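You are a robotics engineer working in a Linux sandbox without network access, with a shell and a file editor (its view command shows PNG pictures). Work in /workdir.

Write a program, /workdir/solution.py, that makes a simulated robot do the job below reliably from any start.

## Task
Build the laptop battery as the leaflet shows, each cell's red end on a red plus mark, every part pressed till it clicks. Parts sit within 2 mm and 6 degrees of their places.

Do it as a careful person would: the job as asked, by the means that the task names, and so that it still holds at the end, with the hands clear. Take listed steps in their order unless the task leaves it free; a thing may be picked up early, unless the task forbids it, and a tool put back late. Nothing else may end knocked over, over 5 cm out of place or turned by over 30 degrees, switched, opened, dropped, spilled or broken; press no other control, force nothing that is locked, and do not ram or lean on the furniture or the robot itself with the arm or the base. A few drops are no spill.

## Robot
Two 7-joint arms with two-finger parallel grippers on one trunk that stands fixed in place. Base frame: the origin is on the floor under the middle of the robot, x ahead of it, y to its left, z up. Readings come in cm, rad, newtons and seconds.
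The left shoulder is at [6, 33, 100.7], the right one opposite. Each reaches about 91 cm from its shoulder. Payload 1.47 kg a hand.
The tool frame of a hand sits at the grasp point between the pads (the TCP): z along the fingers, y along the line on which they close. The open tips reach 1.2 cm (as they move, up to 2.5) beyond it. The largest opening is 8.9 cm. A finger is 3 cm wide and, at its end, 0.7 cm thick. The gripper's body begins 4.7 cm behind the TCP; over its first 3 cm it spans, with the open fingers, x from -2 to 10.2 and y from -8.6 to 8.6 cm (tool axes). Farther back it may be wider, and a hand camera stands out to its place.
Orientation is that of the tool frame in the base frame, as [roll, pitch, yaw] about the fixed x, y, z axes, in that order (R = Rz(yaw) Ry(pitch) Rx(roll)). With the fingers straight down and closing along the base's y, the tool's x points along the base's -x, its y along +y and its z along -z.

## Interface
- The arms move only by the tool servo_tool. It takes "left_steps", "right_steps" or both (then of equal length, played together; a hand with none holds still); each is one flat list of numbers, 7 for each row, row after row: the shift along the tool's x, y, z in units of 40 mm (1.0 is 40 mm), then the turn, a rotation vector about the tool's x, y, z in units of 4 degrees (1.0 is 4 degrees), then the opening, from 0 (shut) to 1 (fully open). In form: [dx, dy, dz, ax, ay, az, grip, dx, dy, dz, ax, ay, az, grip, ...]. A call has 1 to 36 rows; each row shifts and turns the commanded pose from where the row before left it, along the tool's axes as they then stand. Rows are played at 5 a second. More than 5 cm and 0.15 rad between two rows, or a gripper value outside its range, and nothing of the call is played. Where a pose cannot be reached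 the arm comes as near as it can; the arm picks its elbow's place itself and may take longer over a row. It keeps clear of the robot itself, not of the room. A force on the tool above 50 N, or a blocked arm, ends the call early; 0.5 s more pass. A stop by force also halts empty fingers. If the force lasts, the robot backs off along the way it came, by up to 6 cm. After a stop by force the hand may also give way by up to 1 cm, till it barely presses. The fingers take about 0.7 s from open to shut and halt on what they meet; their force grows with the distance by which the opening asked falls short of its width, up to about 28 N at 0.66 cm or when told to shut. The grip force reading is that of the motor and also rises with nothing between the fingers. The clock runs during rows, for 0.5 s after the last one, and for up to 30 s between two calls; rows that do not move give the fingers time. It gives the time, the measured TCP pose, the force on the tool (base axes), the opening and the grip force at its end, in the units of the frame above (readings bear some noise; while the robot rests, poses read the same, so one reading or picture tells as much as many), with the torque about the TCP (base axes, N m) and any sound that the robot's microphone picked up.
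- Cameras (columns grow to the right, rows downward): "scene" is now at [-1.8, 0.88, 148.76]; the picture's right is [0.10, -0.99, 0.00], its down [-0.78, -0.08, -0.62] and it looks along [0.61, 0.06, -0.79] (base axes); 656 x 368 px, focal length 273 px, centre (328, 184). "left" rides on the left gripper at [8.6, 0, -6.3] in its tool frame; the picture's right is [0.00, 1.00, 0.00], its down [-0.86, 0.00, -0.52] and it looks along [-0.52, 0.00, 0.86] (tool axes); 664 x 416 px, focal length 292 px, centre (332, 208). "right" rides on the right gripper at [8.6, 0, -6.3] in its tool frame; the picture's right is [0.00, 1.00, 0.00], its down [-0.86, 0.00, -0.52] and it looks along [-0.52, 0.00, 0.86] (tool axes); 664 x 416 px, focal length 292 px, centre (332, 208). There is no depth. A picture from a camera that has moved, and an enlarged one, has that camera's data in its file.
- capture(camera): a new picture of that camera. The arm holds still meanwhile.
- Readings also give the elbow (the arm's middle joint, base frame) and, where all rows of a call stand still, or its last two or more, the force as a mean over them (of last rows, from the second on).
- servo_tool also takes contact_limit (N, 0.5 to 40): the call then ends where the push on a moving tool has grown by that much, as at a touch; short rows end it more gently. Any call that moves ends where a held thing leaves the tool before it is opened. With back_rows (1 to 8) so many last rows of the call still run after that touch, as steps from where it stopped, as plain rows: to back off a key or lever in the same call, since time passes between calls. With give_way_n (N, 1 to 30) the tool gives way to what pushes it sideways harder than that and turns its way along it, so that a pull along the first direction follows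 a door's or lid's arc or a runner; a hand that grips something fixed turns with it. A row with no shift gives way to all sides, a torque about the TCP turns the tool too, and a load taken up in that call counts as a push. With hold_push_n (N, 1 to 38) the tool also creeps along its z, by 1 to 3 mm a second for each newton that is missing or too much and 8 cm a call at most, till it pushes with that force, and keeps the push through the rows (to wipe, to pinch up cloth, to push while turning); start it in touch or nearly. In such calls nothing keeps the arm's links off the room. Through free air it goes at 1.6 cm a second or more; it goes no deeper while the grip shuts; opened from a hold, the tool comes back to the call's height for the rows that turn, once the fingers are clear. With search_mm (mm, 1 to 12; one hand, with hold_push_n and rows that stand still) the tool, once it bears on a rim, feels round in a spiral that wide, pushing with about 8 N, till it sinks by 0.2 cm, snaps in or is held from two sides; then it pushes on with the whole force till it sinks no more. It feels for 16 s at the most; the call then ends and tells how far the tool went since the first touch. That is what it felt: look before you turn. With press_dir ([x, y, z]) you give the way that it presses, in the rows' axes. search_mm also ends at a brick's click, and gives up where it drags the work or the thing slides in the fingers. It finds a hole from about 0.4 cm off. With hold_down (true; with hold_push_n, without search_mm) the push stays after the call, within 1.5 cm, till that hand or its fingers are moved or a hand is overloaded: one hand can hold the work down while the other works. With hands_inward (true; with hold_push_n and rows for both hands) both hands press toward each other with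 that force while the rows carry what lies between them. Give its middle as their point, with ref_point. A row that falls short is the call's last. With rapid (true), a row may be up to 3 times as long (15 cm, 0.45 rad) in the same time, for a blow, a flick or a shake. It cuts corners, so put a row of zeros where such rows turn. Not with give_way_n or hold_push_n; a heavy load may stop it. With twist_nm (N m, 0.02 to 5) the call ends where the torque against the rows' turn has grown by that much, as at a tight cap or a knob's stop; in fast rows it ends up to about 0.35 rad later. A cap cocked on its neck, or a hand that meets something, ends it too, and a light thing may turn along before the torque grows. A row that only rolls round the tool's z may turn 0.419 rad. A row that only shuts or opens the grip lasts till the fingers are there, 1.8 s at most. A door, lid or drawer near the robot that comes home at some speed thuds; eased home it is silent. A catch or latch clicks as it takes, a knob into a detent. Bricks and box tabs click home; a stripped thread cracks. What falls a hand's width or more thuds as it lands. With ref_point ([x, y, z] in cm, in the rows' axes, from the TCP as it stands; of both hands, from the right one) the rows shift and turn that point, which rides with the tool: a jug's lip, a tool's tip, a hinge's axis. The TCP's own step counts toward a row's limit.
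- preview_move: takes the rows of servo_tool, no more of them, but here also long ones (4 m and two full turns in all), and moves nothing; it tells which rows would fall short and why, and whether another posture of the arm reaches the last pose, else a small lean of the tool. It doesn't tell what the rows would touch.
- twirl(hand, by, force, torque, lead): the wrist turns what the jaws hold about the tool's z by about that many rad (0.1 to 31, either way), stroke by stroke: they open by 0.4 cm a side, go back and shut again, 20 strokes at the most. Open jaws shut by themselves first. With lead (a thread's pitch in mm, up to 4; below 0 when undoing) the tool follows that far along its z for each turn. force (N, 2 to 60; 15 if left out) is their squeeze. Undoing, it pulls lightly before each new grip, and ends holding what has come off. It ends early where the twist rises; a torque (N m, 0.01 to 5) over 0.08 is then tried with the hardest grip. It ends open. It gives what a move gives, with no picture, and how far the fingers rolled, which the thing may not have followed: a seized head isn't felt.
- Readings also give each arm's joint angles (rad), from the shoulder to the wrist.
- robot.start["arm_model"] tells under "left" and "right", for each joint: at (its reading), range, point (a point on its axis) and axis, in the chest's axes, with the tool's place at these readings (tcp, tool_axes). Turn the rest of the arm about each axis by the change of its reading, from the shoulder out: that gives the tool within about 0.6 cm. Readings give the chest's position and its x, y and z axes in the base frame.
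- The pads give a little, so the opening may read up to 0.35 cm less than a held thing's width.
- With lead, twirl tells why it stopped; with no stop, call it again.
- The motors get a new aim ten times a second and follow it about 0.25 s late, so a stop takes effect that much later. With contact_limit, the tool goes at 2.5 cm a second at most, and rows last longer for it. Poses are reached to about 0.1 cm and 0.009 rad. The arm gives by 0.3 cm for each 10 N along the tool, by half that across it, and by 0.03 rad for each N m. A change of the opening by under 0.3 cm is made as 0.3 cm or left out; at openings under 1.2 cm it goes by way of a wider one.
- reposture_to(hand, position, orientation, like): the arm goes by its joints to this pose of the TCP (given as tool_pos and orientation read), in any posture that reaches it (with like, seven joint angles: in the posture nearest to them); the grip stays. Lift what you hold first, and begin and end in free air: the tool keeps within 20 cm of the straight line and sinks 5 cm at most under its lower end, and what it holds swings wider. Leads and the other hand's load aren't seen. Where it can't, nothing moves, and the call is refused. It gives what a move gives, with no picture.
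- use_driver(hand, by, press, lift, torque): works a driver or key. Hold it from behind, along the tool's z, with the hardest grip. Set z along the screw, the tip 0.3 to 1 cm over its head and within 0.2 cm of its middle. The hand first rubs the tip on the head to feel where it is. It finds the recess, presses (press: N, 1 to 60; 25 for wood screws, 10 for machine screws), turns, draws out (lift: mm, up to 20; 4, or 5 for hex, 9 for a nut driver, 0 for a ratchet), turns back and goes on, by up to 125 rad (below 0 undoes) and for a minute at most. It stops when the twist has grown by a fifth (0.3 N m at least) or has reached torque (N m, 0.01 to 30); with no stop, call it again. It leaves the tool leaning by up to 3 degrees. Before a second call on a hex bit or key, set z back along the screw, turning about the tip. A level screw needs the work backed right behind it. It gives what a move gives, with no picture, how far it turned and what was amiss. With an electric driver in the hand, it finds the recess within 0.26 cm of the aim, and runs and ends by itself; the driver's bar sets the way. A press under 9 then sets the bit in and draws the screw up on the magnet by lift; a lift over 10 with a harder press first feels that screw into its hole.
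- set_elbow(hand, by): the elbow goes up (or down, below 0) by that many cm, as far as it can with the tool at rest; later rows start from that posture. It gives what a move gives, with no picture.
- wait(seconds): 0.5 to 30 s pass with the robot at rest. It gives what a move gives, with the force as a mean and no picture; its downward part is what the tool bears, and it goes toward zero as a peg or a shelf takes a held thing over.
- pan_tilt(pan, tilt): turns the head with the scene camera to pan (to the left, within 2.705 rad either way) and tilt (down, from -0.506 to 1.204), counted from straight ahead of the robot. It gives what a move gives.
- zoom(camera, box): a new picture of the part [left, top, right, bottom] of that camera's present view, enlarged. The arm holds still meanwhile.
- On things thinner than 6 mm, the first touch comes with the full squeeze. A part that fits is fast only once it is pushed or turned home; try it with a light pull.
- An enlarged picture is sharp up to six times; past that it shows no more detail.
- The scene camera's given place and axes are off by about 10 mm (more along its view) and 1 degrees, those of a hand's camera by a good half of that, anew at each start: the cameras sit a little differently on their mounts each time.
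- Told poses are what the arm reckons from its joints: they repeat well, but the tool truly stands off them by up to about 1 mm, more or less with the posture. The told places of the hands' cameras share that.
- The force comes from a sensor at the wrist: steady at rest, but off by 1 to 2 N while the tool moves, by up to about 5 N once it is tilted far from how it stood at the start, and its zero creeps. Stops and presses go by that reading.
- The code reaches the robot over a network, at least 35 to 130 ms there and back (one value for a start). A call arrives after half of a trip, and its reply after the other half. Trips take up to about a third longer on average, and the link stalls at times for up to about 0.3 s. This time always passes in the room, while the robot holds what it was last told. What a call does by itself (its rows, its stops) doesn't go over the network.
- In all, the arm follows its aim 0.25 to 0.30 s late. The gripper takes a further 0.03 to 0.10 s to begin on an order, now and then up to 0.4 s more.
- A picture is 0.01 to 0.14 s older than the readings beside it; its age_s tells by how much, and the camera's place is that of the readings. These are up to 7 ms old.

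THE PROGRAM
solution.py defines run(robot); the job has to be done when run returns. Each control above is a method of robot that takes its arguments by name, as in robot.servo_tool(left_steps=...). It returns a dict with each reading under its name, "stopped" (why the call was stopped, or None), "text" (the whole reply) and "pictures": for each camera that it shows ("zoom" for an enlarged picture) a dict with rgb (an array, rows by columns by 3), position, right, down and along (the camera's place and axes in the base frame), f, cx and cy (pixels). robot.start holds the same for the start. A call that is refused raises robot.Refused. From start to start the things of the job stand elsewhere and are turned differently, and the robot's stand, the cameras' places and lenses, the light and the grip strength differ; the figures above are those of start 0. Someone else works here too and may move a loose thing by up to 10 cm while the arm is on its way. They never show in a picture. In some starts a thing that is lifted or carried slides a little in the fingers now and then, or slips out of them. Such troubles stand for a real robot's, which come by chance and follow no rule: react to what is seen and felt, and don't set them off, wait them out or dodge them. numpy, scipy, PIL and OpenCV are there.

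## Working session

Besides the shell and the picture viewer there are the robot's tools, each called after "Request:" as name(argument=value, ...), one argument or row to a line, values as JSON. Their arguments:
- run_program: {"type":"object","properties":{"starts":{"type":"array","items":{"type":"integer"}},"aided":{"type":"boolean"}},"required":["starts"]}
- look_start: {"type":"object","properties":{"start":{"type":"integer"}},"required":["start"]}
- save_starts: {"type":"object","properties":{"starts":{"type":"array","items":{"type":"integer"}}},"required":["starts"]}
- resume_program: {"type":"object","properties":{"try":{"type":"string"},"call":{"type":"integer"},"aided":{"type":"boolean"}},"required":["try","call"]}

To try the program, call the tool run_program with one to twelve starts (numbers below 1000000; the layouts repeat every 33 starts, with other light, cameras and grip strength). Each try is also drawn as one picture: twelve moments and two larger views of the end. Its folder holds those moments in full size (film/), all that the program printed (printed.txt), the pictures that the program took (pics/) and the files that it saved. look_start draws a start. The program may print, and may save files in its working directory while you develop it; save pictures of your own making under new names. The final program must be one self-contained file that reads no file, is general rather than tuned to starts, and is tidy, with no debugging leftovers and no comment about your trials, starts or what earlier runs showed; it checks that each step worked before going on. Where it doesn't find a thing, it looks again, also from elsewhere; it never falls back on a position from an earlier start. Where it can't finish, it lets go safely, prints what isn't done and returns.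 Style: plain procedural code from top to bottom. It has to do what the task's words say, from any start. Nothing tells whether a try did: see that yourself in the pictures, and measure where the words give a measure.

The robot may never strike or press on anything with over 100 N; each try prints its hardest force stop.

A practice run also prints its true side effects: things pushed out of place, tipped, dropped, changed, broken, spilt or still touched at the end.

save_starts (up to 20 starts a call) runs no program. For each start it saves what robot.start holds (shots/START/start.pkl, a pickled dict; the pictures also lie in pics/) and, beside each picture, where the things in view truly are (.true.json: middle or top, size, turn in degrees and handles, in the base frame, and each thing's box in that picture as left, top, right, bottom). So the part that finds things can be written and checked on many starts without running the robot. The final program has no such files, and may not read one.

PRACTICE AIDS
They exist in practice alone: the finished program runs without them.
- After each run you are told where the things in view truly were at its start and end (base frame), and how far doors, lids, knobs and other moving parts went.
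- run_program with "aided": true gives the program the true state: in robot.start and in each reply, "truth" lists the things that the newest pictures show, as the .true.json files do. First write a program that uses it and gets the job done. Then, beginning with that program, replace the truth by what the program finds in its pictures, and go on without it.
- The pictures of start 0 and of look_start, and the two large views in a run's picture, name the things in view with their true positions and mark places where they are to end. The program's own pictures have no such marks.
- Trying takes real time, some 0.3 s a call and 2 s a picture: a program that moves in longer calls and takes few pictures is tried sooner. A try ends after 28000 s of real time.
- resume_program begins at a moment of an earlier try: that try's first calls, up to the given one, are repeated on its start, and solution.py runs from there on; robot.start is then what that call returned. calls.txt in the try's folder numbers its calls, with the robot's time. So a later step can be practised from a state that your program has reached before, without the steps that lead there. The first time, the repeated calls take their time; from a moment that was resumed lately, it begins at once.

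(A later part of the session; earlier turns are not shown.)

Request:
run_program(
  starts=[33,34,35,36,37,38,39,40],
  aided=true,
)

```text
start 33: the program ran to its end; ended at 1686 s after 1235 calls; force stops 0; side effects: bp cell on the floor; picture: runs/024_start33/film.png
truly, at the start (base frame, cm): control board middle [52.0, 4.0, 75.9], turned -90.0 degrees; yellow contact block middle [56.2, -26.8, 75.6], turned 136.0 degrees; battery cell middle [51.9, 22.2, 75.7], turned 70.0 degrees; battery cell middle [74.9, -20.5, 75.7], turned 92.0 degrees; battery cell middle [52.1, 32.3, 75.7], turned -114.0 degrees; battery cell middle [46.7, -19.8, 75.7], turned -59.0 degrees; battery cell middle [43.8, 15.2, 75.7], turned -130.0 degrees; battery cell middle [69.8, -22.6, 75.7], turned -72.0 degrees; battery lid middle [71.7, 2.0, 75.9], turned -90.0 degrees; grey battery foot middle [61.7, 23.3, 75.3], turned 30.0 degrees; grey battery foot middle [58.7, -16.6, 75.3], turned 72.0 degrees; battery work board middle [59.5, 2.0, 74.7], turned -90.0 degrees; battery shell middle [61.5, 2.0, 75.6], turned -90.0 degrees
truly, at the end (base frame, cm): control board middle [61.5, 3.4, 75.5], turned -90.0 degrees; yellow contact block middle [61.5, -8.5, 75.9], turned -90.0 degrees; battery cell middle [63.6, 2.0, 76.1], turned -90.0 degrees; battery cell middle [59.4, 2.0, 76.0], turned -90.0 degrees; battery cell middle [63.6, 8.9, 76.1], turned -90.0 degrees; battery cell middle [21.6, -29.6, 0.9], turned 43.0 degrees; battery cell middle [63.6, -4.9, 76.1], turned -89.0 degrees; battery cell middle [59.4, 8.9, 76.1], turned -90.0 degrees; battery lid middle [71.8, 2.0, 75.9], turned -90.0 degrees; grey battery foot middle [61.7, 23.3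, 75.3], turned 30.0 degrees; grey battery foot middle [58.7, -16.6, 75.3], turned 72.0 degrees
 857]  pick ok sh 0.86 shift [-0.01, -0.02, 0.0] open 1.79 None
[ 864]    TESTDROP 0.7 True [5.5, 3.6, 4.0]
[ 864]  insert LOST
[ 882] SURVEY False fo li ce fo 
[ 895] examine right cell [66.9, -1.9, 75.7] v93 ERR [-0.01, -0.08, -0.0] yaw 1 tilt 99/0 sh 0.84
[ 895]  plan right w6.5 gap0.3 lean21 roll0 tip[0.0, 0.73, 0.45]
[ 910]  pick ok sh 0.83 shift [0.06, 0.0, -0.0] open 6.47 None
[ 919]   feel True over seat [0.03, -0.01, 0.75] [0.1, -0.8, 0.3]
[ 922]  insert SET DOWN
[ 928] examine left cell [61.7, 7.5, 76.8] v95 FAILED sh 0.89
[ 947] SURVEY False fo li ce ce fo 
[ 954] examine left cell [61.0, 7.8, 76.8] v100 FAILED sh 0.80
[ 998] SURVEY True li ce ce fo fo 
[1013] examine right cell [51.6, -5.4, 75.6] v113 ERR [-0.02, -0.05, -0.06] yaw 0 tilt 121/0 sh 0.86
[1013]  plan right w1.8 gap0.6 lean0 roll0 tip[-0.0, -0.0, -0.35]
[1030]  pick ok sh 0.88 shift [0.01, -0.05, -0.0] open 1.85 None
[1037]  held v114 [0.12, 0.01, 0.05] [-0.0, 0.6, 0.0] sh 0.58/0.58 ERR [0.06, -0.06, -0.05] yaw -0 tilt 120/1 off [0.0, -0.05, -0.01]
[1042]   feel True over seat [0.07, 0.0, 0.55] [0.4, -0.6, 0.0]
[1045]  insert in
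[1052]   feel True over seat [0.05, -0.03, 0.53] [0.0, -0.8, 1.2]
[1058]   press clicked [[-0.0, -1.0, 6.0], [-0.0, -1.0, 6.0], [-1.0, -1.0, 6.0]]
[1070]  check v116 True [-0.02, -0.0, 0.1] [0.0, 0.5, -0.1] sh 0.72 ERR [0.05, -0.02, 0.1] yaw -0 tilt 129/0
[1070] == step 7 cell call 772
[1078] examine left cell [61.3, 7.8, 76.8] v118 FAILED sh 0.85
[1098] SURVEY False fo li ce fo 
[1106] examine left cell [61.2, 7.5, 76.8] v123 FAILED sh 0.85
[1147] SURVEY True li fo fo 
[1166] SURVEY False fo li fo 
[1208] SURVEY True li ce fo fo 
[1215] examine left cell [61.1, 7.3, 76.8] v148 FAILED sh 0.87
[1234] SURVEY False fo li ce fo 
[1241] examine left cell [61.2, 7.5, 76.8] v153 FAILED sh 0.83
[1286] SURVEY True li fo fo 
[1304] SURVEY False fo li fo 
[1348] SURVEY True li fo fo 
[1368] SURVEY False fo li fo 
[1412] SURVEY True li fo fo 
[1431] SURVEY False fo li fo 
[1476] SURVEY True li fo fo 
[1496] SURVEY False fo li fo 
[1538] SURVEY True li ce fo fo 
[1546] examine left cell [60.8, 7.6, 76.8] v220 FAILED sh 0.80
[1565] SURVEY False fo li ce fo 
[1573] examine left cell [61.2, 7.5, 76.8] v225 FAILED sh 0.83
[1618] SURVEY True li fo fo 
[1639] SURVEY False fo li fo 
[1682] SURVEY True li ce fo fo 
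Not done: cell, lid, foot, foot
real 2249 s, cpu 272 {'reposture_to': [301.0, 779.0], 'servo_tool': [670.0, 948.0], 'capture': [183.0, 170.0], 'zoom': [81.0, 75.0]}

start 34: the program ran to its end; ended at 338 s after 266 calls; force stops 0; side effects: none; picture: runs/024_start34/film.png
truly, at the start (base frame, cm): control board middle [52.0, 4.0, 75.9], turned -90.0 degrees; yellow contact block middle [55.8, -27.7, 75.6], turned -109.0 degrees; battery cell middle [58.4, 33.0, 75.7], turned -9.0 degrees; battery cell middle [45.8, 2.5, 75.7], turned 104.0 degrees; battery cell middle [48.0, 16.3, 75.7], turned 162.0 degrees; battery cell middle [45.7, -14.3, 75.7], turned -32.0 degrees; battery cell middle [50.0, 28.7, 75.7], turned 68.0 degrees; battery cell middle [70.0, -16.7, 75.7], turned -78.0 degrees; battery lid middle [71.7, 2.0, 75.9], turned -90.0 degrees; grey battery foot middle [70.4, 22.5, 75.3], turned 113.0 degrees; grey battery foot middle [65.6, -12.3, 75.3], turned -54.0 degrees; battery work board middle [59.5, 2.0, 74.7], turned -90.0 degrees; battery shell middle [61.5, 2.0, 75.6], turned -90.0 degrees
truly, at the end (base frame, cm): control board middle [61.9, 3.6, 76.2], turned -93.0 degrees; yellow contact block middle [55.8, -27.7, 75.6], turned -109.0 degrees; battery cell middle [58.4, 33.1, 75.7], turned -9.0 degrees; battery cell middle [45.7, 2.5, 75.7], turned 104.0 degrees; battery cell middle [48.0, 16.4, 75.7], turned 162.0 degrees; battery cell middle [45.6, -14.4, 75.7], turned -32.0 degrees; battery cell middle [49.9, 28.8, 75.7], turned 68.0 degrees; battery cell middle [69.9, -16.7, 75.7], turned -78.0 degrees; battery lid middle [71.7, 2.0, 75.9], turned -90.0 degrees; grey battery foot middle [70.4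, 22.5, 75.3], turned 113.0 degrees; grey battery foot middle [65.6, -12.3, 75.3], turned -54.0 degrees
0 sh 0.69
[ 123]  plan left w1.6 gap0.6 lean0 roll-0 tip[1.4, -0.0, -0.12]
[ 136]  pick ok sh 0.78 shift [0.05, -0.06, 0.0] open 1.6 None
[ 141]    TESTDROP 1.0 True [0.1, -0.0, 3.5]
[ 141]  insert LOST
[ 164] SURVEY False fo ce ce ce li ce bo ce ce bl fo 
[ 176] examine left board [61.8, 3.5, 76.0] v15 ERR [-0.06, -0.07, -0.18] yaw 1 tilt 62/58 sh 0.76
[ 176]  plan NO PLAN
[ 186] examine left board [61.9, 3.5, 76.0] v18 ERR [-0.04, -0.09, -0.16] yaw 0 tilt 62/58 sh 0.77
[ 186]  plan NO PLAN
[ 196] examine left board [61.9, 3.5, 76.1] v21 ERR [-0.01, -0.06, -0.12] yaw 1 tilt 62/62 sh 0.80
[ 196]  plan NO PLAN
[ 206] examine left board [61.9, 3.5, 76.1] v24 ERR [-0.01, -0.06, -0.13] yaw 1 tilt 62/62 sh 0.80
[ 206]  plan NO PLAN
[ 215] examine left board [61.9, 3.6, 76.0] v27 ERR [-0.04, -0.05, -0.16] yaw 1 tilt 62/62 sh 0.80
[ 215]  plan NO PLAN
[ 225] examine left board [61.9, 3.5, 76.1] v30 ERR [-0.03, -0.08, -0.15] yaw 0 tilt 62/58 sh 0.77
[ 225]  plan NO PLAN
[ 235] examine left board [61.9, 3.5, 76.1] v33 ERR [-0.02, -0.06, -0.14] yaw 1 tilt 62/62 sh 0.80
[ 235]  plan NO PLAN
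[ 245] examine left board [61.9, 3.5, 76.0] v36 ERR [-0.04, -0.08, -0.16] yaw 1 tilt 62/62 sh 0.80
[ 245]  plan NO PLAN
[ 255] examine left board [61.9, 3.6, 76.1] v39 ERR [-0.03, -0.04, -0.14] yaw 0 tilt 62/61 sh 0.78
[ 255]  plan NO PLAN
[ 264] examine left board [61.9, 3.5, 76.0] v42 ERR [-0.05, -0.06, -0.18] yaw 1 tilt 62/62 sh 0.80
[ 264]  plan NO PLAN
[ 274] examine left board [61.9, 3.5, 76.0] v45 ERR [-0.04, -0.05, -0.19] yaw 1 tilt 62/62 sh 0.80
[ 274]  plan NO PLAN
[ 284] examine left board [61.9, 3.5, 76.1] v48 ERR [-0.04, -0.08, -0.12] yaw 0 tilt 62/61 sh 0.79
[ 284]  plan NO PLAN
[ 294] examine left board [61.9, 3.5, 76.1] v51 ERR [-0.02, -0.06, -0.12] yaw 1 tilt 62/62 sh 0.80
[ 294]  plan NO PLAN
[ 304] examine left board [61.9, 3.5, 76.1] v54 ERR [-0.02, -0.07, -0.1] yaw 1 tilt 62/62 sh 0.80
[ 304]  plan NO PLAN
[ 313] examine left board [61.9, 3.5, 76.1] v57 ERR [-0.02, -0.06, -0.11] yaw 1 tilt 62/62 sh 0.79
[ 313]  plan NO PLAN
[ 325] examine left board [61.9, 3.5, 76.0] v60 ERR [-0.03, -0.07, -0.17] yaw 1 tilt 62/62 sh 0.78
[ 325]  plan NO PLAN
[ 335] examine left board [61.9, 3.6, 76.1] v63 ERR [-0.04, -0.05, -0.14] yaw 1 tilt 62/62 sh 0.80
[ 335]  plan NO PLAN
Not done: board, block, cell, cell, cell, cell, cell, cell, lid, foot, foot
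real 458 s, cpu 56 {'reposture_to': [70.0, 166.0], 'servo_tool': [118.0, 151.0], 'capture': [27.0, 27.0], 'zoom': [51.0, 50.0]}

start 35: the program ran to its end; ended at 328 s after 267 calls; force stops 0; side effects: none; picture: runs/024_start35/film.png
truly, at the start (base frame, cm): control board middle [52.0, -1.0, 75.9], turned -90.0 degrees; yellow contact block middle [48.3, -5.0, 75.6], turned -17.0 degrees; battery cell middle [49.2, 13.5, 75.7], turned -178.0 degrees; battery cell middle [67.3, -32.3, 75.7], turned 86.0 degrees; battery cell middle [67.7, 11.5, 75.7], turned 18.0 degrees; battery cell middle [43.3, -14.0, 75.7], turned -142.0 degrees; battery cell middle [49.7, 23.6, 75.7], turned 61.0 degrees; battery cell middle [53.4, -22.5, 75.7], turned 103.0 degrees; battery lid middle [71.7, -3.0, 75.9], turned -90.0 degrees; grey battery foot middle [65.7, 30.4, 75.3], turned 95.0 degrees; grey battery foot middle [50.7, -11.6, 75.3], turned 179.0 degrees; battery work board middle [59.5, -3.0, 74.7], turned -90.0 degrees; battery shell middle [61.5, -3.0, 75.6], turned -90.0 degrees
truly, at the end (base frame, cm): control board middle [61.4, -1.6, 75.9], turned -90.0 degrees; yellow contact block middle [48.3, -5.0, 75.6], turned -17.0 degrees; battery cell middle [49.2, 13.5, 75.7], turned -178.0 degrees; battery cell middle [67.3, -32.3, 75.7], turned 86.0 degrees; battery cell middle [67.7, 11.5, 75.7], turned 18.0 degrees; battery cell middle [43.3, -14.0, 75.7], turned -142.0 degrees; battery cell middle [49.7, 23.6, 75.7], turned 61.0 degrees; battery cell middle [53.4, -22.5, 75.7], turned 103.0 degrees; battery lid middle [71.7, -3.0, 75.9], turned -90.0 degrees; grey battery foot middle [65.7, 30.4, 75.3], turned 95.0 degrees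; grey battery foot middle [50.7, -11.6, 75.3], turned 179.0 degrees
n right w1.6 gap0.6 lean0 roll0 tip[1.4, 0.0, -0.27]
[ 130]  pick ok sh 0.76 shift [-0.01, 0.05, -0.0] open 1.61 None
[ 134]    TESTDROP 0.93 True [-0.1, -0.6, 3.5]
[ 134]  insert LOST
[ 155] SURVEY False ce ce li ce bo ce ce ce bl fo fo 
[ 168] examine right board [61.4, -1.7, 76.0] v15 ERR [0.03, -0.15, 0.09] yaw -0 tilt 40/38 sh 0.76
[ 168]  plan NO PLAN
[ 178] examine right board [61.4, -1.7, 76.0] v18 ERR [0.03, -0.13, 0.08] yaw -0 tilt 40/38 sh 0.76
[ 178]  plan NO PLAN
[ 188] examine right board [61.4, -1.7, 76.0] v21 ERR [0.03, -0.11, 0.06] yaw -0 tilt 40/38 sh 0.75
[ 188]  plan NO PLAN
[ 198] examine right board [61.4, -1.7, 76.0] v24 ERR [0.03, -0.13, 0.07] yaw -0 tilt 40/38 sh 0.77
[ 198]  plan NO PLAN
[ 208] examine right board [61.4, -1.7, 76.0] v27 ERR [0.03, -0.12, 0.06] yaw -0 tilt 40/38 sh 0.75
[ 208]  plan NO PLAN
[ 218] examine right board [61.4, -1.7, 76.0] v30 ERR [0.01, -0.14, 0.07] yaw -0 tilt 40/38 sh 0.77
[ 218]  plan NO PLAN
[ 228] examine right board [61.4, -1.7, 76.0] v33 ERR [0.04, -0.13, 0.09] yaw -0 tilt 40/38 sh 0.76
[ 228]  plan NO PLAN
[ 237] examine right board [61.4, -1.7, 76.0] v36 ERR [0.03, -0.13, 0.06] yaw -0 tilt 40/38 sh 0.77
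[ 237]  plan NO PLAN
[ 247] examine right board [61.5, -1.7, 76.0] v39 ERR [0.05, -0.13, 0.06] yaw -0 tilt 40/38 sh 0.75
[ 247]  plan NO PLAN
[ 256] examine right board [61.4, -1.7, 76.0] v42 ERR [0.04, -0.15, 0.07] yaw -0 tilt 40/38 sh 0.77
[ 256]  plan NO PLAN
[ 266] examine right board [61.4, -1.7, 75.9] v45 ERR [0.02, -0.12, 0.04] yaw -0 tilt 40/38 sh 0.76
[ 266]  plan NO PLAN
[ 276] examine right board [61.4, -1.7, 76.0] v48 ERR [0.01, -0.14, 0.06] yaw -0 tilt 40/38 sh 0.76
[ 276]  plan NO PLAN
[ 286] examine right board [61.4, -1.7, 75.9] v51 ERR [-0.01, -0.14, 0.01] yaw -0 tilt 40/38 sh 0.76
[ 286]  plan NO PLAN
[ 296] examine right board [61.4, -1.7, 76.0] v54 ERR [0.03, -0.12, 0.1] yaw -0 tilt 40/37 sh 0.75
[ 296]  plan NO PLAN
[ 306] examine right board [61.4, -1.7, 75.9] v57 ERR [0.02, -0.14, 0.04] yaw -0 tilt 40/38 sh 0.77
[ 306]  plan NO PLAN
[ 315] examine right board [61.4, -1.7, 76.0] v60 ERR [0.04, -0.13, 0.08] yaw -0 tilt 40/38 sh 0.77
[ 315]  plan NO PLAN
[ 325] examine right board [61.4, -1.7, 75.9] v63 ERR [0.02, -0.15, 0.02] yaw -0 tilt 40/38 sh 0.76
[ 325]  plan NO PLAN
Not done: board, block, cell, cell, cell, cell, cell, cell, lid, foot, foot
real 463 s, cpu 68 {'reposture_to': [71.0, 164.0], 'servo_tool': [118.0, 149.0], 'capture': [27.0, 24.0], 'zoom': [51.0, 46.0]}

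start 36: the program ran to its end; ended at 1023 s after 735 calls; force stops 0; side effects: none; picture: runs/024_start36/film.png
truly, at the start (base frame, cm): control board middle [52.0, -1.0, 75.9], turned -90.0 degrees; yellow contact block middle [44.0, -17.7, 75.6], turned 138.0 degrees; battery cell middle [74.6, 16.3, 75.7], turned -121.0 degrees; battery cell middle [51.0, -26.7, 75.7], turned 112.0 degrees; battery cell middle [73.5, 23.6, 75.7], turned 23.0 degrees; battery cell middle [57.7, -31.2, 75.7], turned 94.0 degrees; battery cell middle [57.0, 30.4, 75.7], turned -120.0 degrees; battery cell middle [43.7, -3.3, 75.7], turned 142.0 degrees; battery lid middle [71.7, -3.0, 75.9], turned -90.0 degrees; grey battery foot middle [51.3, 23.3, 75.3], turned 101.0 degrees; grey battery foot middle [45.5, -21.6, 75.3], turned -167.0 degrees; battery work board middle [59.5, -3.0, 74.7], turned -90.0 degrees; battery shell middle [61.5, -3.0, 75.6], turned -90.0 degrees
truly, at the end (base frame, cm): yellow contact block middle [61.5, -13.5, 75.9], turned -90.0 degrees; battery lid middle [61.5, -3.0, 77.1], turned -90.0 degrees; grey battery foot middle [61.5, -11.6, 77.8], turned 90.0 degrees; grey battery foot middle [61.6, 5.6, 77.8], turned -91.0 degrees
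n1 roll-1 tip[1.8, 0.0, 0.91]
[ 788]  pick ok sh 0.94 shift [-0.04, -0.01, 0.0] open 2.0 None
[ 792]    TESTDROP 0.93 True [1.7, 1.0, 5.9]
[ 792]  insert LOST
[ 810] SURVEY False fo li fo 
[ 822] examine right lid [63.3, -3.1, 77.0] v89 ERR [0.11, -0.11, -0.02] yaw 0 tilt 10/9 sh 0.76
[ 822]  plan right w2.0 gap0.6 lean9 roll9 tip[0.0, 0.0, 0.76]
[ 835]  pick ok sh 0.82 shift [-0.07, 0.06, 0.02] open 2.0 None
[ 837]  held v90 [0.01, 0.0, -0.04] [-2.4, -0.2, -0.3] sh 0.99/0.99 ERR [0.02, -0.05, 0.02] yaw 1 tilt 1/2 off [-0.0, -0.15, -0.12]
[ 843]   feel True over seat [-0.06, -0.08, 0.2] [-0.1, 0.3, 1.2]
[ 845]  insert in
[ 852]   feel True over seat [-0.05, -0.07, 0.15] [-0.2, 0.5, 0.8]
[ 864]   press clicked [[-4.0, -2.0, 21.0], [-3.0, -1.0, 21.0], [-4.0, -2.0, 23.0]]
[ 876]  check v92 True [-0.05, 0.05, 0.03] [1.2, -0.0, 0.0] sh 0.86 ERR [0.05, 0.01, -0.01] yaw 0 tilt 0/1
[ 876] == step 9 foot call 627
[ 887] examine right foot [45.6, -21.6, 75.3] v97 ERR [0.12, -0.03, 0.04] yaw 0 tilt 0/0 sh 0.90
[ 887]  plan right w1.6 gap0.6 lean0 roll0 tip[0.0, 0.0, -0.12]
[ 903]  pick ok sh 0.93 shift [0.02, 0.01, 0.0] open 1.52 None
[ 906]  held v98 [-0.09, 0.0, -0.03] [0.0, -0.5, 0.0] sh 0.97/0.97 ERR [-0.01, 0.06, -0.12] yaw -0 tilt 1/0 off [-0.0, -0.04, -0.03]
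[ 912]   feel True over seat [-0.03, 0.04, 0.02] [-0.6, 0.4, 0.6]
[ 915]  insert in
[ 922]   feel True over seat [0.04, 0.01, 0.07] [-0.7, 0.1, 1.0]
[ 933]   press clicked [[-3.0, -2.0, 16.0], [-3.0, -1.0, 17.0], [-4.0, -2.0, 18.0]]
[ 946]  check v100 True [-0.02, 0.02, -0.05] [0.5, 0.1, -0.4] sh 0.85 ERR [0.02, -0.03, -0.04] yaw 1 tilt 0/0
[ 946] == step 10 foot call 680
[ 962] examine left foot [51.3, 23.4, 75.3] v105 ERR [0.01, 0.06, -0.03] yaw -0 tilt 0/0 sh 0.90
[ 962]  plan left w1.6 gap0.6 lean0 roll0 tip[0.0, -0.0, -0.12]
[ 977]  pick ok sh 0.93 shift [-0.05, 0.04, 0.0] open 1.56 None
[ 980]  held v106 [-0.04, -0.01, -0.04] [-0.0, -0.8, -0.0] sh 0.96/0.96 ERR [-0.01, 0.19, -0.1] yaw 0 tilt 0/1 off [-0.01, 0.04, -0.05]
[ 986]   feel True over seat [0.01, 0.04, -0.03] [-0.3, 0.6, 1.0]
[ 988]  insert in
[ 996]   feel True over seat [0.02, 0.01, 0.08] [-0.2, 0.3, 1.1]
[1006]   press clicked [[-3.0, 2.0, 16.0], [-1.0, 2.0, 16.0], [-2.0, 2.0, 17.0]]
[1019]  check v108 True [0.02, 0.03, -0.05] [0.8, 0.5, 0.5] sh 0.84 ERR [0.03, 0.04, -0.01] yaw 1 tilt 0/1
The battery is built.
real 1381 s, cpu 83 {'reposture_to': [128.0, 398.0], 'servo_tool': [483.0, 773.0], 'capture': [31.0, 29.0], 'zoom': [93.0, 89.0]}

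start 37: the program ran to its end; ended at 1270 s after 897 calls; force stops 1, the hardest at 50 N; side effects: none; picture: runs/024_start37/film.png
truly, at the start (base frame, cm): control board middle [42.0, 4.0, 75.9], turned -90.0 degrees; yellow contact block middle [58.3, -26.0, 75.6], turned 132.0 degrees; battery cell middle [63.4, 24.5, 75.7], turned -102.0 degrees; battery cell middle [34.8, -11.3, 75.7], turned 89.0 degrees; battery cell middle [55.9, 17.1, 75.7], turned 144.0 degrees; battery cell middle [53.3, -16.4, 75.7], turned -142.0 degrees; battery cell middle [40.2, 16.3, 75.7], turned -113.0 degrees; battery cell middle [63.9, -24.0, 75.7], turned 92.0 degrees; battery lid middle [61.7, 2.0, 75.9], turned -90.0 degrees; grey battery foot middle [49.2, 34.7, 75.3], turned 61.0 degrees; grey battery foot middle [65.0, -17.4, 75.3], turned -159.0 degrees; battery shell middle [51.5, 2.0, 75.6], turned -90.0 degrees; battery work board middle [49.5, 2.0, 74.7], turned -90.0 degrees
truly, at the end (base frame, cm): yellow contact block middle [51.6, -8.5, 75.9], turned -90.0 degrees; battery lid middle [51.6, 2.0, 77.1], turned -90.0 degrees; grey battery foot middle [51.6, -6.6, 77.8], turned 90.0 degrees; battery work board middle [49.5, 2.0, 74.7], turned -90.0 degrees; battery shell middle [51.6, 2.0, 75.6], turned -90.0 degrees
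969] examine right foot [58.8, -3.1, 75.6] v109 ERR [-0.0, -0.02, -0.03] yaw -0 tilt 90/90 sh 0.90
[ 969]  plan right w2.4 gap0.6 lean7 roll-0 tip[0.0, 0.42, 0.95]
[ 988]  pick ok sh 0.91 shift [0.02, -0.02, 0.0] open 2.32 None
[ 999]   feel True over seat [-0.02, 0.06, 0.73] [1.3, 3.3, 1.8]
[1002]  insert SET DOWN
[1012] examine right foot [52.4, -4.5, 77.8] v111 FAILED sh 0.72
[1029] SURVEY False fo 
[1045] examine right foot [43.3, -5.4, 75.4] v119 ERR [-0.01, -0.03, 0.09] yaw 0 tilt 180/0 sh 0.82
[1045]  plan right w1.6 gap0.6 lean0 roll0 tip[0.0, -0.0, -0.12]
[1062]  pick ok sh 0.87 shift [-0.01, -0.05, 0.0] open 1.52 None
[1064]  held v120 [-0.06, -0.05, -0.01] [0.0, 1.1, 0.0] sh 0.81/0.81 ERR [0.02, -0.05, -0.07] yaw -0 tilt 179/1 off [-0.05, 0.01, 0.01]
[1070]   feel True over seat [0.04, -0.06, -0.04] [1.8, 0.0, 0.8]
[1072]  insert in
[1080]   feel True over seat [-0.02, -0.01, -0.08] [1.5, 0.0, 1.3]
[1096]   press SILENT [[-4.0, -2.0, 34.0], [-3.0, -2.0, 35.0], [-4.0, -2.0, 37.0]]
[1115] examine right foot [51.5, -6.6, 77.8] v125 ERR [0.01, 0.02, 0.01] yaw 0 tilt 180/0 sh 0.76
[1115]  plan right w2.4 gap0.6 lean7 roll0 tip[-0.0, 0.98, 0.17]
[1135]  pick ok sh 0.85 shift [-0.01, -0.04, 0.0] open 2.4 None
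[1145]   feel True over seat [0.05, -0.02, 0.86] [0.2, 1.0, 0.5]
[1148]  insert SET DOWN
[1164] examine left foot [37.6, 1.8, 75.5] v130 ERR [0.06, 0.06, -0.11] yaw -1 tilt 90/90 sh 0.88
[1164]  plan left w2.4 gap0.6 lean7 roll-0 tip[-0.0, 0.42, 0.95]
[1183]  pick ok sh 0.86 shift [-0.03, 0.09, 0.0] open 2.32 None
[1192]   feel True over seat [-0.03, 0.02, 1.06] [-0.1, -1.1, 2.9]
[1195]  insert SET DOWN
[1213] examine right foot [39.2, -5.6, 75.3] v135 ERR [-0.06, 0.04, -0.0] yaw 0 tilt 0/0 sh 0.91
[1213]  plan right w1.6 gap0.6 lean0 roll-0 tip[-0.0, -0.0, -0.12]
[1228]  pick ok sh 0.92 shift [0.0, -0.04, 0.0] open 1.52 None
[1230]  held v136 [-0.01, -0.09, -0.04] [-0.0, -0.6, -0.1] sh 0.97/0.97 ERR [-0.02, 0.0, -0.1] yaw -0 tilt 1/1 off [-0.09, -0.01, -0.05]
[1236]   feel True over seat [0.03, 0.04, -0.03] [1.0, -0.5, 1.1]
[1238]  insert in
[1246]   feel True over seat [0.0, 0.06, 0.06] [1.0, -0.1, 1.1]
[1254]   press clicked [[-3.0, -2.0, 16.0], [-4.0, -2.0, 17.0], [-4.0, -2.0, 18.0]]
[1266]  check v138 True [-0.03, 0.06, -0.02] [0.2, 0.1, 0.1] sh 0.89 ERR [-0.06, 0.03, 0.02] yaw -0 tilt 0/0
The battery is built.
real 1705 s, cpu 110 {'reposture_to': [173.0, 520.0], 'servo_tool': [570.0, 929.0], 'capture': [41.0, 39.0], 'zoom': [113.0, 102.0]}

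start 38: the program ran to its end; ended at 1747 s after 1251 calls; force stops 0; side effects: none; picture: runs/024_start38/film.png
truly, at the start (base frame, cm): control board middle [57.0, -1.0, 75.9], turned -90.0 degrees; yellow contact block middle [46.3, -18.7, 74.8], turned -96.0 degrees; battery cell middle [53.5, 18.6, 75.7], turned 109.0 degrees; battery cell middle [54.4, -29.2, 75.7], turned -161.0 degrees; battery cell middle [51.3, 3.5, 75.7], turned -38.0 degrees; battery cell middle [50.9, -12.0, 75.7], turned -82.0 degrees; battery cell middle [75.9, 28.9, 75.7], turned -101.0 degrees; battery cell middle [73.9, -20.9, 75.7], turned 138.0 degrees; battery lid middle [76.7, -3.0, 75.9], turned -90.0 degrees; grey battery foot middle [58.0, 28.9, 75.3], turned -164.0 degrees; grey battery foot middle [70.6, -32.7, 75.3], turned -131.0 degrees; battery work board middle [64.5, -3.0, 74.7], turned -90.0 degrees; battery shell middle [66.5, -3.0, 75.6], turned -90.0 degrees
truly, at the end (base frame, cm): control board middle [66.5, -1.5, 75.5], turned -90.0 degrees; yellow contact block middle [66.5, -13.4, 75.9], turned -89.0 degrees; battery cell middle [64.4, 4.0, 76.1], turned -90.0 degrees; battery cell middle [64.4, -9.8, 76.1], turned -90.0 degrees; battery cell middle [64.4, -2.9, 76.1], turned -91.0 degrees; battery lid middle [70.4, -2.4, 77.0], turned -89.0 degrees; grey battery foot middle [58.0, 28.9, 75.3], turned -164.0 degrees; grey battery foot middle [70.6, -32.7, 75.3], turned -131.0 degrees

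[ 946]  held v108 [0.08, 0.0, 0.02] [0.0, -0.0, 0.1] sh 0.66/0.67 ERR [0.02, 0.05, 0.05] yaw 0 tilt 8/0 off [-0.04, 0.07, 0.05]
[ 952]   feel True over seat [0.06, -0.01, 0.68] [0.1, 0.0, 0.1]
[ 954]  insert in
[ 967]   feel True over seat [0.06, -0.04, 0.55] [-0.3, 0.3, 1.4]
[ 973]   press clicked [[0.0, 0.0, 6.0], [-0.0, 0.0, 6.0], [-0.0, 0.0, 6.0]]
[ 987]  check v110 True [-0.02, -0.02, 0.11] [0.0, -0.3, 0.1] sh 0.70 ERR [-0.06, -0.1, -0.03] yaw 0 tilt 12/0
[ 987] == step 8 lid call 681
[1001] examine right lid [76.7, -3.0, 75.4] v114 ERR [-0.04, -0.01, -0.04] yaw -0 tilt 0/1 sh 0.88
[1001]  plan right w2.0 gap0.6 lean28 roll1 tip[3.92, -0.0, 1.52]
[1015]  pick ok sh 0.91 shift [-0.01, 0.02, 0.01] open 2.0 None
[1019]    TESTDROP 0.7 True [3.0, 3.8, 6.7]
[1019]  insert LOST
[1038] SURVEY False fo li fo 
[1054] examine right lid [66.4, -2.5, 76.5] v122 FAILED sh 0.47
[1073] SURVEY False fo li fo 
[1087] examine right lid [66.4, -2.5, 76.5] v129 FAILED sh 0.47
[1126] SURVEY True fo li fo 
[1142] examine right lid [66.3, -2.7, 76.5] v142 FAILED sh 0.48
[1161] SURVEY False fo li fo 
[1169] examine right lid [70.3, -2.3, 76.6] v147 FAILED sh 0.88
[1208] SURVEY True fo li fo 
[1224] examine right lid [66.3, -2.6, 76.5] v160 FAILED sh 0.47
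[1243] SURVEY False fo li fo 
[1251] examine right lid [70.3, -2.4, 76.6] v165 FAILED sh 0.86
[1293] SURVEY True fo li fo 
[1308] examine right lid [66.3, -2.2, 76.5] v178 FAILED sh 0.47
[1328] SURVEY False fo li fo 
[1341] examine right lid [66.5, -2.5, 76.5] v185 FAILED sh 0.47
[1382] SURVEY True fo li fo 
[1398] examine right lid [66.3, -2.7, 76.5] v198 FAILED sh 0.47
[1418] SURVEY False fo li fo 
[1426] examine right lid [70.3, -2.3, 76.6] v203 FAILED sh 0.90
[1467] SURVEY True fo li fo 
[1475] examine right lid [66.3, -2.6, 76.5] v214 FAILED sh 0.90
[1494] SURVEY False fo li fo 
[1510] examine right lid [66.5, -2.5, 76.5] v221 FAILED sh 0.47
[1552] SURVEY True fo li fo 
[1567] examine right lid [66.3, -2.7, 76.5] v234 FAILED sh 0.47
[1588] SURVEY False fo li fo 
[1594] examine right lid [70.3, -2.3, 76.6] v239 FAILED sh 0.89
[1634] SURVEY True fo li fo 
[1650] examine right lid [66.3, -2.3, 76.5] v252 FAILED sh 0.47
[1671] SURVEY False fo fo 
[1710] SURVEY True fo li fo 
[1724] examine right lid [66.2, -2.4, 76.5] v269 FAILED sh 0.48
[1744] SURVEY False fo fo 
Not done: lid, foot, foot
real 2210 s, cpu 241 {'reposture_to': [327.0, 859.0], 'servo_tool': [636.0, 845.0], 'capture': [178.0, 159.0], 'zoom': [110.0, 100.0]}

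start 39: the program ran to its end; ended at 842 s after 579 calls; force stops 0; side effects: none; picture: runs/024_start39/film.png
truly, at the start (base frame, cm): control board middle [52.0, -1.0, 75.9], turned -90.0 degrees; yellow contact block middle [46.2, -8.4, 75.6], turned -107.0 degrees; battery cell middle [80.5, 20.3, 74.9], turned 97.0 degrees; battery cell middle [69.7, -26.8, 75.7], turned 6.0 degrees; battery cell middle [46.8, 0.7, 75.7], turned -92.0 degrees; battery cell middle [46.0, -14.5, 75.7], turned 44.0 degrees; battery cell middle [52.7, 29.5, 75.7], turned 135.0 degrees; battery cell middle [53.4, -27.4, 75.7], turned 95.0 degrees; battery lid middle [71.7, -3.0, 75.9], turned -90.0 degrees; grey battery foot middle [55.1, 9.3, 75.3], turned 175.0 degrees; grey battery foot middle [55.6, -8.8, 75.3], turned -70.0 degrees; battery work board middle [59.5, -3.0, 74.7], turned -90.0 degrees; battery shell middle [61.5, -3.0, 75.6], turned -90.0 degrees
truly, at the end (base frame, cm): control board middle [62.0, -1.6, 75.9], turned -88.0 degrees; yellow contact block middle [46.2, -8.4, 75.6], turned -107.0 degrees; battery cell middle [80.5, 20.3, 74.9], turned 97.0 degrees; battery cell middle [69.7, -26.9, 75.7], turned 6.0 degrees; battery cell middle [46.9, 0.7, 75.7], turned -92.0 degrees; battery cell middle [46.1, -14.6, 75.7], turned 44.0 degrees; battery cell middle [52.8, 29.6, 75.7], turned 135.0 degrees; battery cell middle [53.6, -27.4, 75.7], turned 95.0 degrees; battery lid middle [71.7, -3.0, 75.9], turned -90.0 degrees; grey battery foot middle [55.1, 9.3, 75.3], turned 175.0 degrees; grey battery foot middle [55.6, -8.8, 75.3], turned -70.0 degrees
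-3.02, 74.83], 'right': [61.51, -3.03, 74.77]}
[ 105] SURVEY False ce ce li ce bo ce ce ce bl fo fo 
[ 105] == step 0 board call 75
[ 117] examine right board [52.0, -1.0, 75.9] v7 ERR [-0.02, -0.02, -0.01] yaw -0 tilt 0/1 sh 0.71
[ 117]  plan right w1.6 gap0.6 lean1 roll1 tip[1.4, -0.0, -0.27]
[ 130]  pick ok sh 0.77 shift [0.04, 0.02, -0.0] open 1.6 None
[ 134]    TESTDROP 0.93 True [-0.1, -0.6, 3.5]
[ 134]  insert LOST
[ 156] SURVEY False ce ce li ce bo ce ce ce bl fo fo 
[ 164] examine right board [61.8, -2.3, 75.5] v13 FAILED sh 0.96
[ 186] SURVEY False ce ce li ce bo ce ce ce bl fo fo 
[ 194] examine right board [62.3, -2.6, 75.5] v18 FAILED sh 0.82
[ 240] SURVEY True ce li ce ce bo ce ce ce bl fo fo 
[ 247] examine right board [61.8, -2.2, 75.5] v29 FAILED sh 0.96
[ 269] SURVEY False ce ce li ce ce ce ce bl fo fo 
[ 313] SURVEY True ce ce li ce bo ce ce ce bl fo fo 
[ 319] examine right board [61.8, -1.5, 75.5] v44 FAILED sh 0.97
[ 343] SURVEY False ce ce li ce bo ce ce ce bl fo fo 
[ 353] examine right board [62.3, -2.6, 75.5] v49 FAILED sh 0.86
[ 398] SURVEY True ce li ce ce bo ce ce ce bl fo fo 
[ 406] examine right board [61.8, -2.2, 75.5] v60 FAILED sh 0.96
[ 427] SURVEY False ce ce li ce bo ce ce ce bl fo fo 
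[ 435] examine right board [62.3, -2.6, 75.5] v65 FAILED sh 0.89
[ 483] SURVEY True ce li ce ce bo ce ce ce bl fo fo 
[ 491] examine right board [61.8, -2.2, 75.5] v76 FAILED sh 0.96
[ 514] SURVEY False ce ce li ce bo ce ce ce bl fo fo 
[ 521] examine right board [62.3, -2.6, 75.5] v81 FAILED sh 0.89
[ 572] SURVEY True ce li ce ce bo ce ce ce bl fo fo 
[ 580] examine right board [61.8, -2.2, 75.5] v92 FAILED sh 0.96
[ 599] SURVEY False ce ce li ce bo ce ce ce bl fo fo 
[ 606] examine right board [61.8, -2.3, 75.5] v97 FAILED sh 0.96
[ 654] SURVEY True ce li ce ce bo ce ce ce bl fo fo 
[ 662] examine right board [61.8, -2.2, 75.5] v108 FAILED sh 0.96
[ 685] SURVEY False ce ce li ce ce ce ce bl fo fo 
[ 734] SURVEY True ce ce li ce bo ce ce ce bl fo fo 
[ 739] examine right board [61.8, -1.5, 75.5] v123 FAILED sh 0.97
[ 760] SURVEY False ce ce li ce ce ce ce bl fo fo 
[ 811] SURVEY True ce ce li ce bo ce ce ce bl fo fo 
[ 816] examine right board [61.8, -1.5, 75.5] v138 FAILED sh 0.97
[ 838] SURVEY False ce ce li ce ce ce ce bl fo fo 
Not done: board, block, cell, cell, cell, cell, cell, cell, lid, foot, foot
real 1157 s, cpu 254 {'reposture_to': [194.0, 513.0], 'servo_tool': [228.0, 235.0], 'capture': [140.0, 125.0], 'zoom': [17.0, 16.0]}

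start 40: the program ran to its end; ended at 1075 s after 735 calls; force stops 0; side effects: none; picture: runs/024_start40/film.png
truly, at the start (base frame, cm): control board middle [57.0, -1.0, 75.9], turned -90.0 degrees; yellow contact block middle [66.5, -18.7, 75.6], turned 17.0 degrees; battery cell middle [51.5, 11.7, 75.7], turned -126.0 degrees; battery cell middle [73.4, -19.5, 75.7], turned -175.0 degrees; battery cell middle [76.3, 27.9, 75.7], turned -80.0 degrees; battery cell middle [73.1, -30.0, 75.7], turned 43.0 degrees; battery cell middle [63.0, 15.0, 75.7], turned 41.0 degrees; battery cell middle [58.6, -30.5, 75.7], turned 103.0 degrees; battery lid middle [76.7, -3.0, 75.9], turned -90.0 degrees; grey battery foot middle [76.1, 12.1, 75.3], turned 131.0 degrees; grey battery foot middle [47.5, -15.1, 75.2], turned 118.0 degrees; battery work board middle [64.5, -3.0, 74.7], turned -90.0 degrees; battery shell middle [66.5, -3.0, 75.6], turned -90.0 degrees
truly, at the end (base frame, cm): yellow contact block middle [66.6, -13.4, 75.9], turned -90.0 degrees; battery lid middle [66.6, -2.9, 77.1], turned -90.0 degrees; grey battery foot middle [66.6, -11.5, 77.8], turned 90.0 degrees
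0.4, 0.3, 0.8]
[ 757]   press clicked [[0.0, 0.0, 6.0], [-0.0, 0.0, 5.0], [-0.0, 0.0, 6.0]]
[ 770]  check v77 True [-0.03, 0.0, 0.17] [-0.0, 0.2, 0.2] sh 0.70 ERR [-0.09, -0.11, 0.04] yaw 0 tilt 16/0
[ 770] == step 8 lid call 528
[ 784] examine right lid [76.7, -3.0, 75.4] v81 ERR [0.02, -0.02, -0.02] yaw 0 tilt 0/1 sh 0.88
[ 784]  plan right w2.0 gap0.6 lean28 roll1 tip[3.92, -0.0, 1.52]
[ 799]  pick ok sh 0.97 shift [-0.0, -0.0, 0.0] open 2.01 None
[ 804]    TESTDROP 1.0 True [3.9, -0.0, 6.4]
[ 804]  insert LOST
[ 824] SURVEY False fo li fo 
[ 838] examine right lid [66.5, -3.0, 76.7] v89 ERR [0.02, -0.08, -0.01] yaw 0 tilt 0/1 sh 0.86
[ 852]   feel True over seat [0.06, 0.06, 0.13] [0.4, 0.1, 0.8]
[ 866]   press clicked [[-4.0, -2.0, 21.0], [-3.0, -2.0, 22.0], [-4.0, -2.0, 23.0]]
[ 878]  check v90 True [-0.06, 0.07, 0.01] [1.4, -0.0, -0.0] sh 0.83 ERR [-0.03, -0.08, -0.07] yaw -0 tilt 0/1
[ 878] == step 9 foot call 602
[ 891] examine right foot [47.5, -15.2, 75.1] v95 ERR [0.0, -0.06, -0.04] yaw 1 tilt 30/30 sh 0.92
[ 891]  plan left w1.6 gap0.6 lean27 roll25 tip[0.01, -0.0, 0.08]
[ 912]  pick ok sh 0.94 shift [-0.1, 0.13, 0.09] open 1.55 None
[ 922]    TESTDROP 1.0 True [-8.7, -0.0, 6.2]
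[ 927]  insert LOST
[ 944] SURVEY False fo fo 
[ 958] examine left foot [66.6, 5.7, 77.9] v104 ERR [-0.01, 0.02, -0.04] yaw -0 tilt 0/0 sh 0.89
[ 972]   feel True over seat [0.04, 0.0, 0.07] [0.3, 0.3, 1.3]
[ 982]   press clicked [[-3.0, 2.0, 16.0], [-4.0, 1.0, 18.0], [-2.0, 0.0, 16.0]]
[ 996]  check v105 True [-0.03, 0.03, -0.08] [0.2, 0.1, -2.0] sh 0.89 ERR [-0.08, -0.0, -0.06] yaw -0 tilt 0/0
[ 996] == step 10 foot call 681
[1010] examine left foot [76.1, 12.2, 75.2] v110 ERR [-0.0, 0.09, -0.05] yaw -1 tilt 0/0 sh 0.91
[1010]  plan left w1.6 gap0.6 lean14 roll-0 tip[-0.07, 0.0, 0.27]
[1024]  pick ok sh 0.95 shift [0.02, -0.02, 0.0] open 1.55 None
[1026]  held v111 [-0.05, -0.03, 0.03] [-0.0, -0.3, -0.0] sh 0.80/0.80 ERR [-0.06, 0.02, -0.05] yaw 0 tilt 1/0 off [-0.05, 0.05, 0.02]
[1033]   feel True over seat [0.03, -0.04, 0.06] [0.2, 0.5, 1.4]
[1035]  insert in
[1049]   feel True over seat [0.08, 0.02, 0.08] [-0.2, -0.3, 1.2]
[1059]   press clicked [[-4.0, -2.0, 17.0], [-2.0, -1.0, 17.0], [-3.0, -1.0, 18.0]]
[1071]  check v113 True [-0.06, 0.03, -0.05] [0.3, -0.1, 0.0] sh 0.88 ERR [-0.06, -0.08, -0.08] yaw 0 tilt 0/0
The battery is built.
real 1413 s, cpu 85 {'reposture_to': [146.0, 472.0], 'servo_tool': [460.0, 728.0], 'capture': [37.0, 35.0], 'zoom': [92.0, 87.0]}
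```

```bash
cd /workdir; ls; ls runs | tail -30; wc -l src/*.py; cat mk.sh
```

```text
__pycache__
dev
mk.sh
pics
runs
shots
solution.py
src
start0
016_start8
017_start1
017_start10
017_start11
017_start12
017_start2
017_start3
017_start4
017_start9
018_start1
019_start1
020_start1
021_start13
021_start14
021_start15
021_start16
021_start17
021_start18
021_start19
021_start9
022_start15
023_start15
024_start33
024_start34
024_start35
024_start36
024_start37
024_start38
024_start39
024_start40
  120 src/a_head.py
  119 src/b_arm.py
   86 src/c_cam.py
   53 src/collect.py
   94 src/d_travel.py
  144 src/e_cal.py
  139 src/f_see.py
  130 src/g_map.py
  113 src/h_look.py
  161 src/i_plan.py
  296 src/j_act.py
  116 src/z_dev.py
   36 src/z_exp.py
 1607 total
#!/bin/sh
# mk.sh [dev [RESUME [STOP [SPARE]]]]
cd /workdir/src
cat a_head.py b_arm.py c_cam.py d_travel.py e_cal.py f_see.py g_map.py h_look.py i_plan.py j_act.py > ../solution.py
if [ -n "$1" ]; then cat z_dev.py >> ../solution.py; echo "RESUME, STOP, SPARE, DROP, SEED = ${2:-None}, ${3:-99}, ${4:-5}, ${5:-0}, ${6:-0}" >> ../solution.py; fi
python3 -m py_compile ../solution.py && wc -l ../solution.py
```

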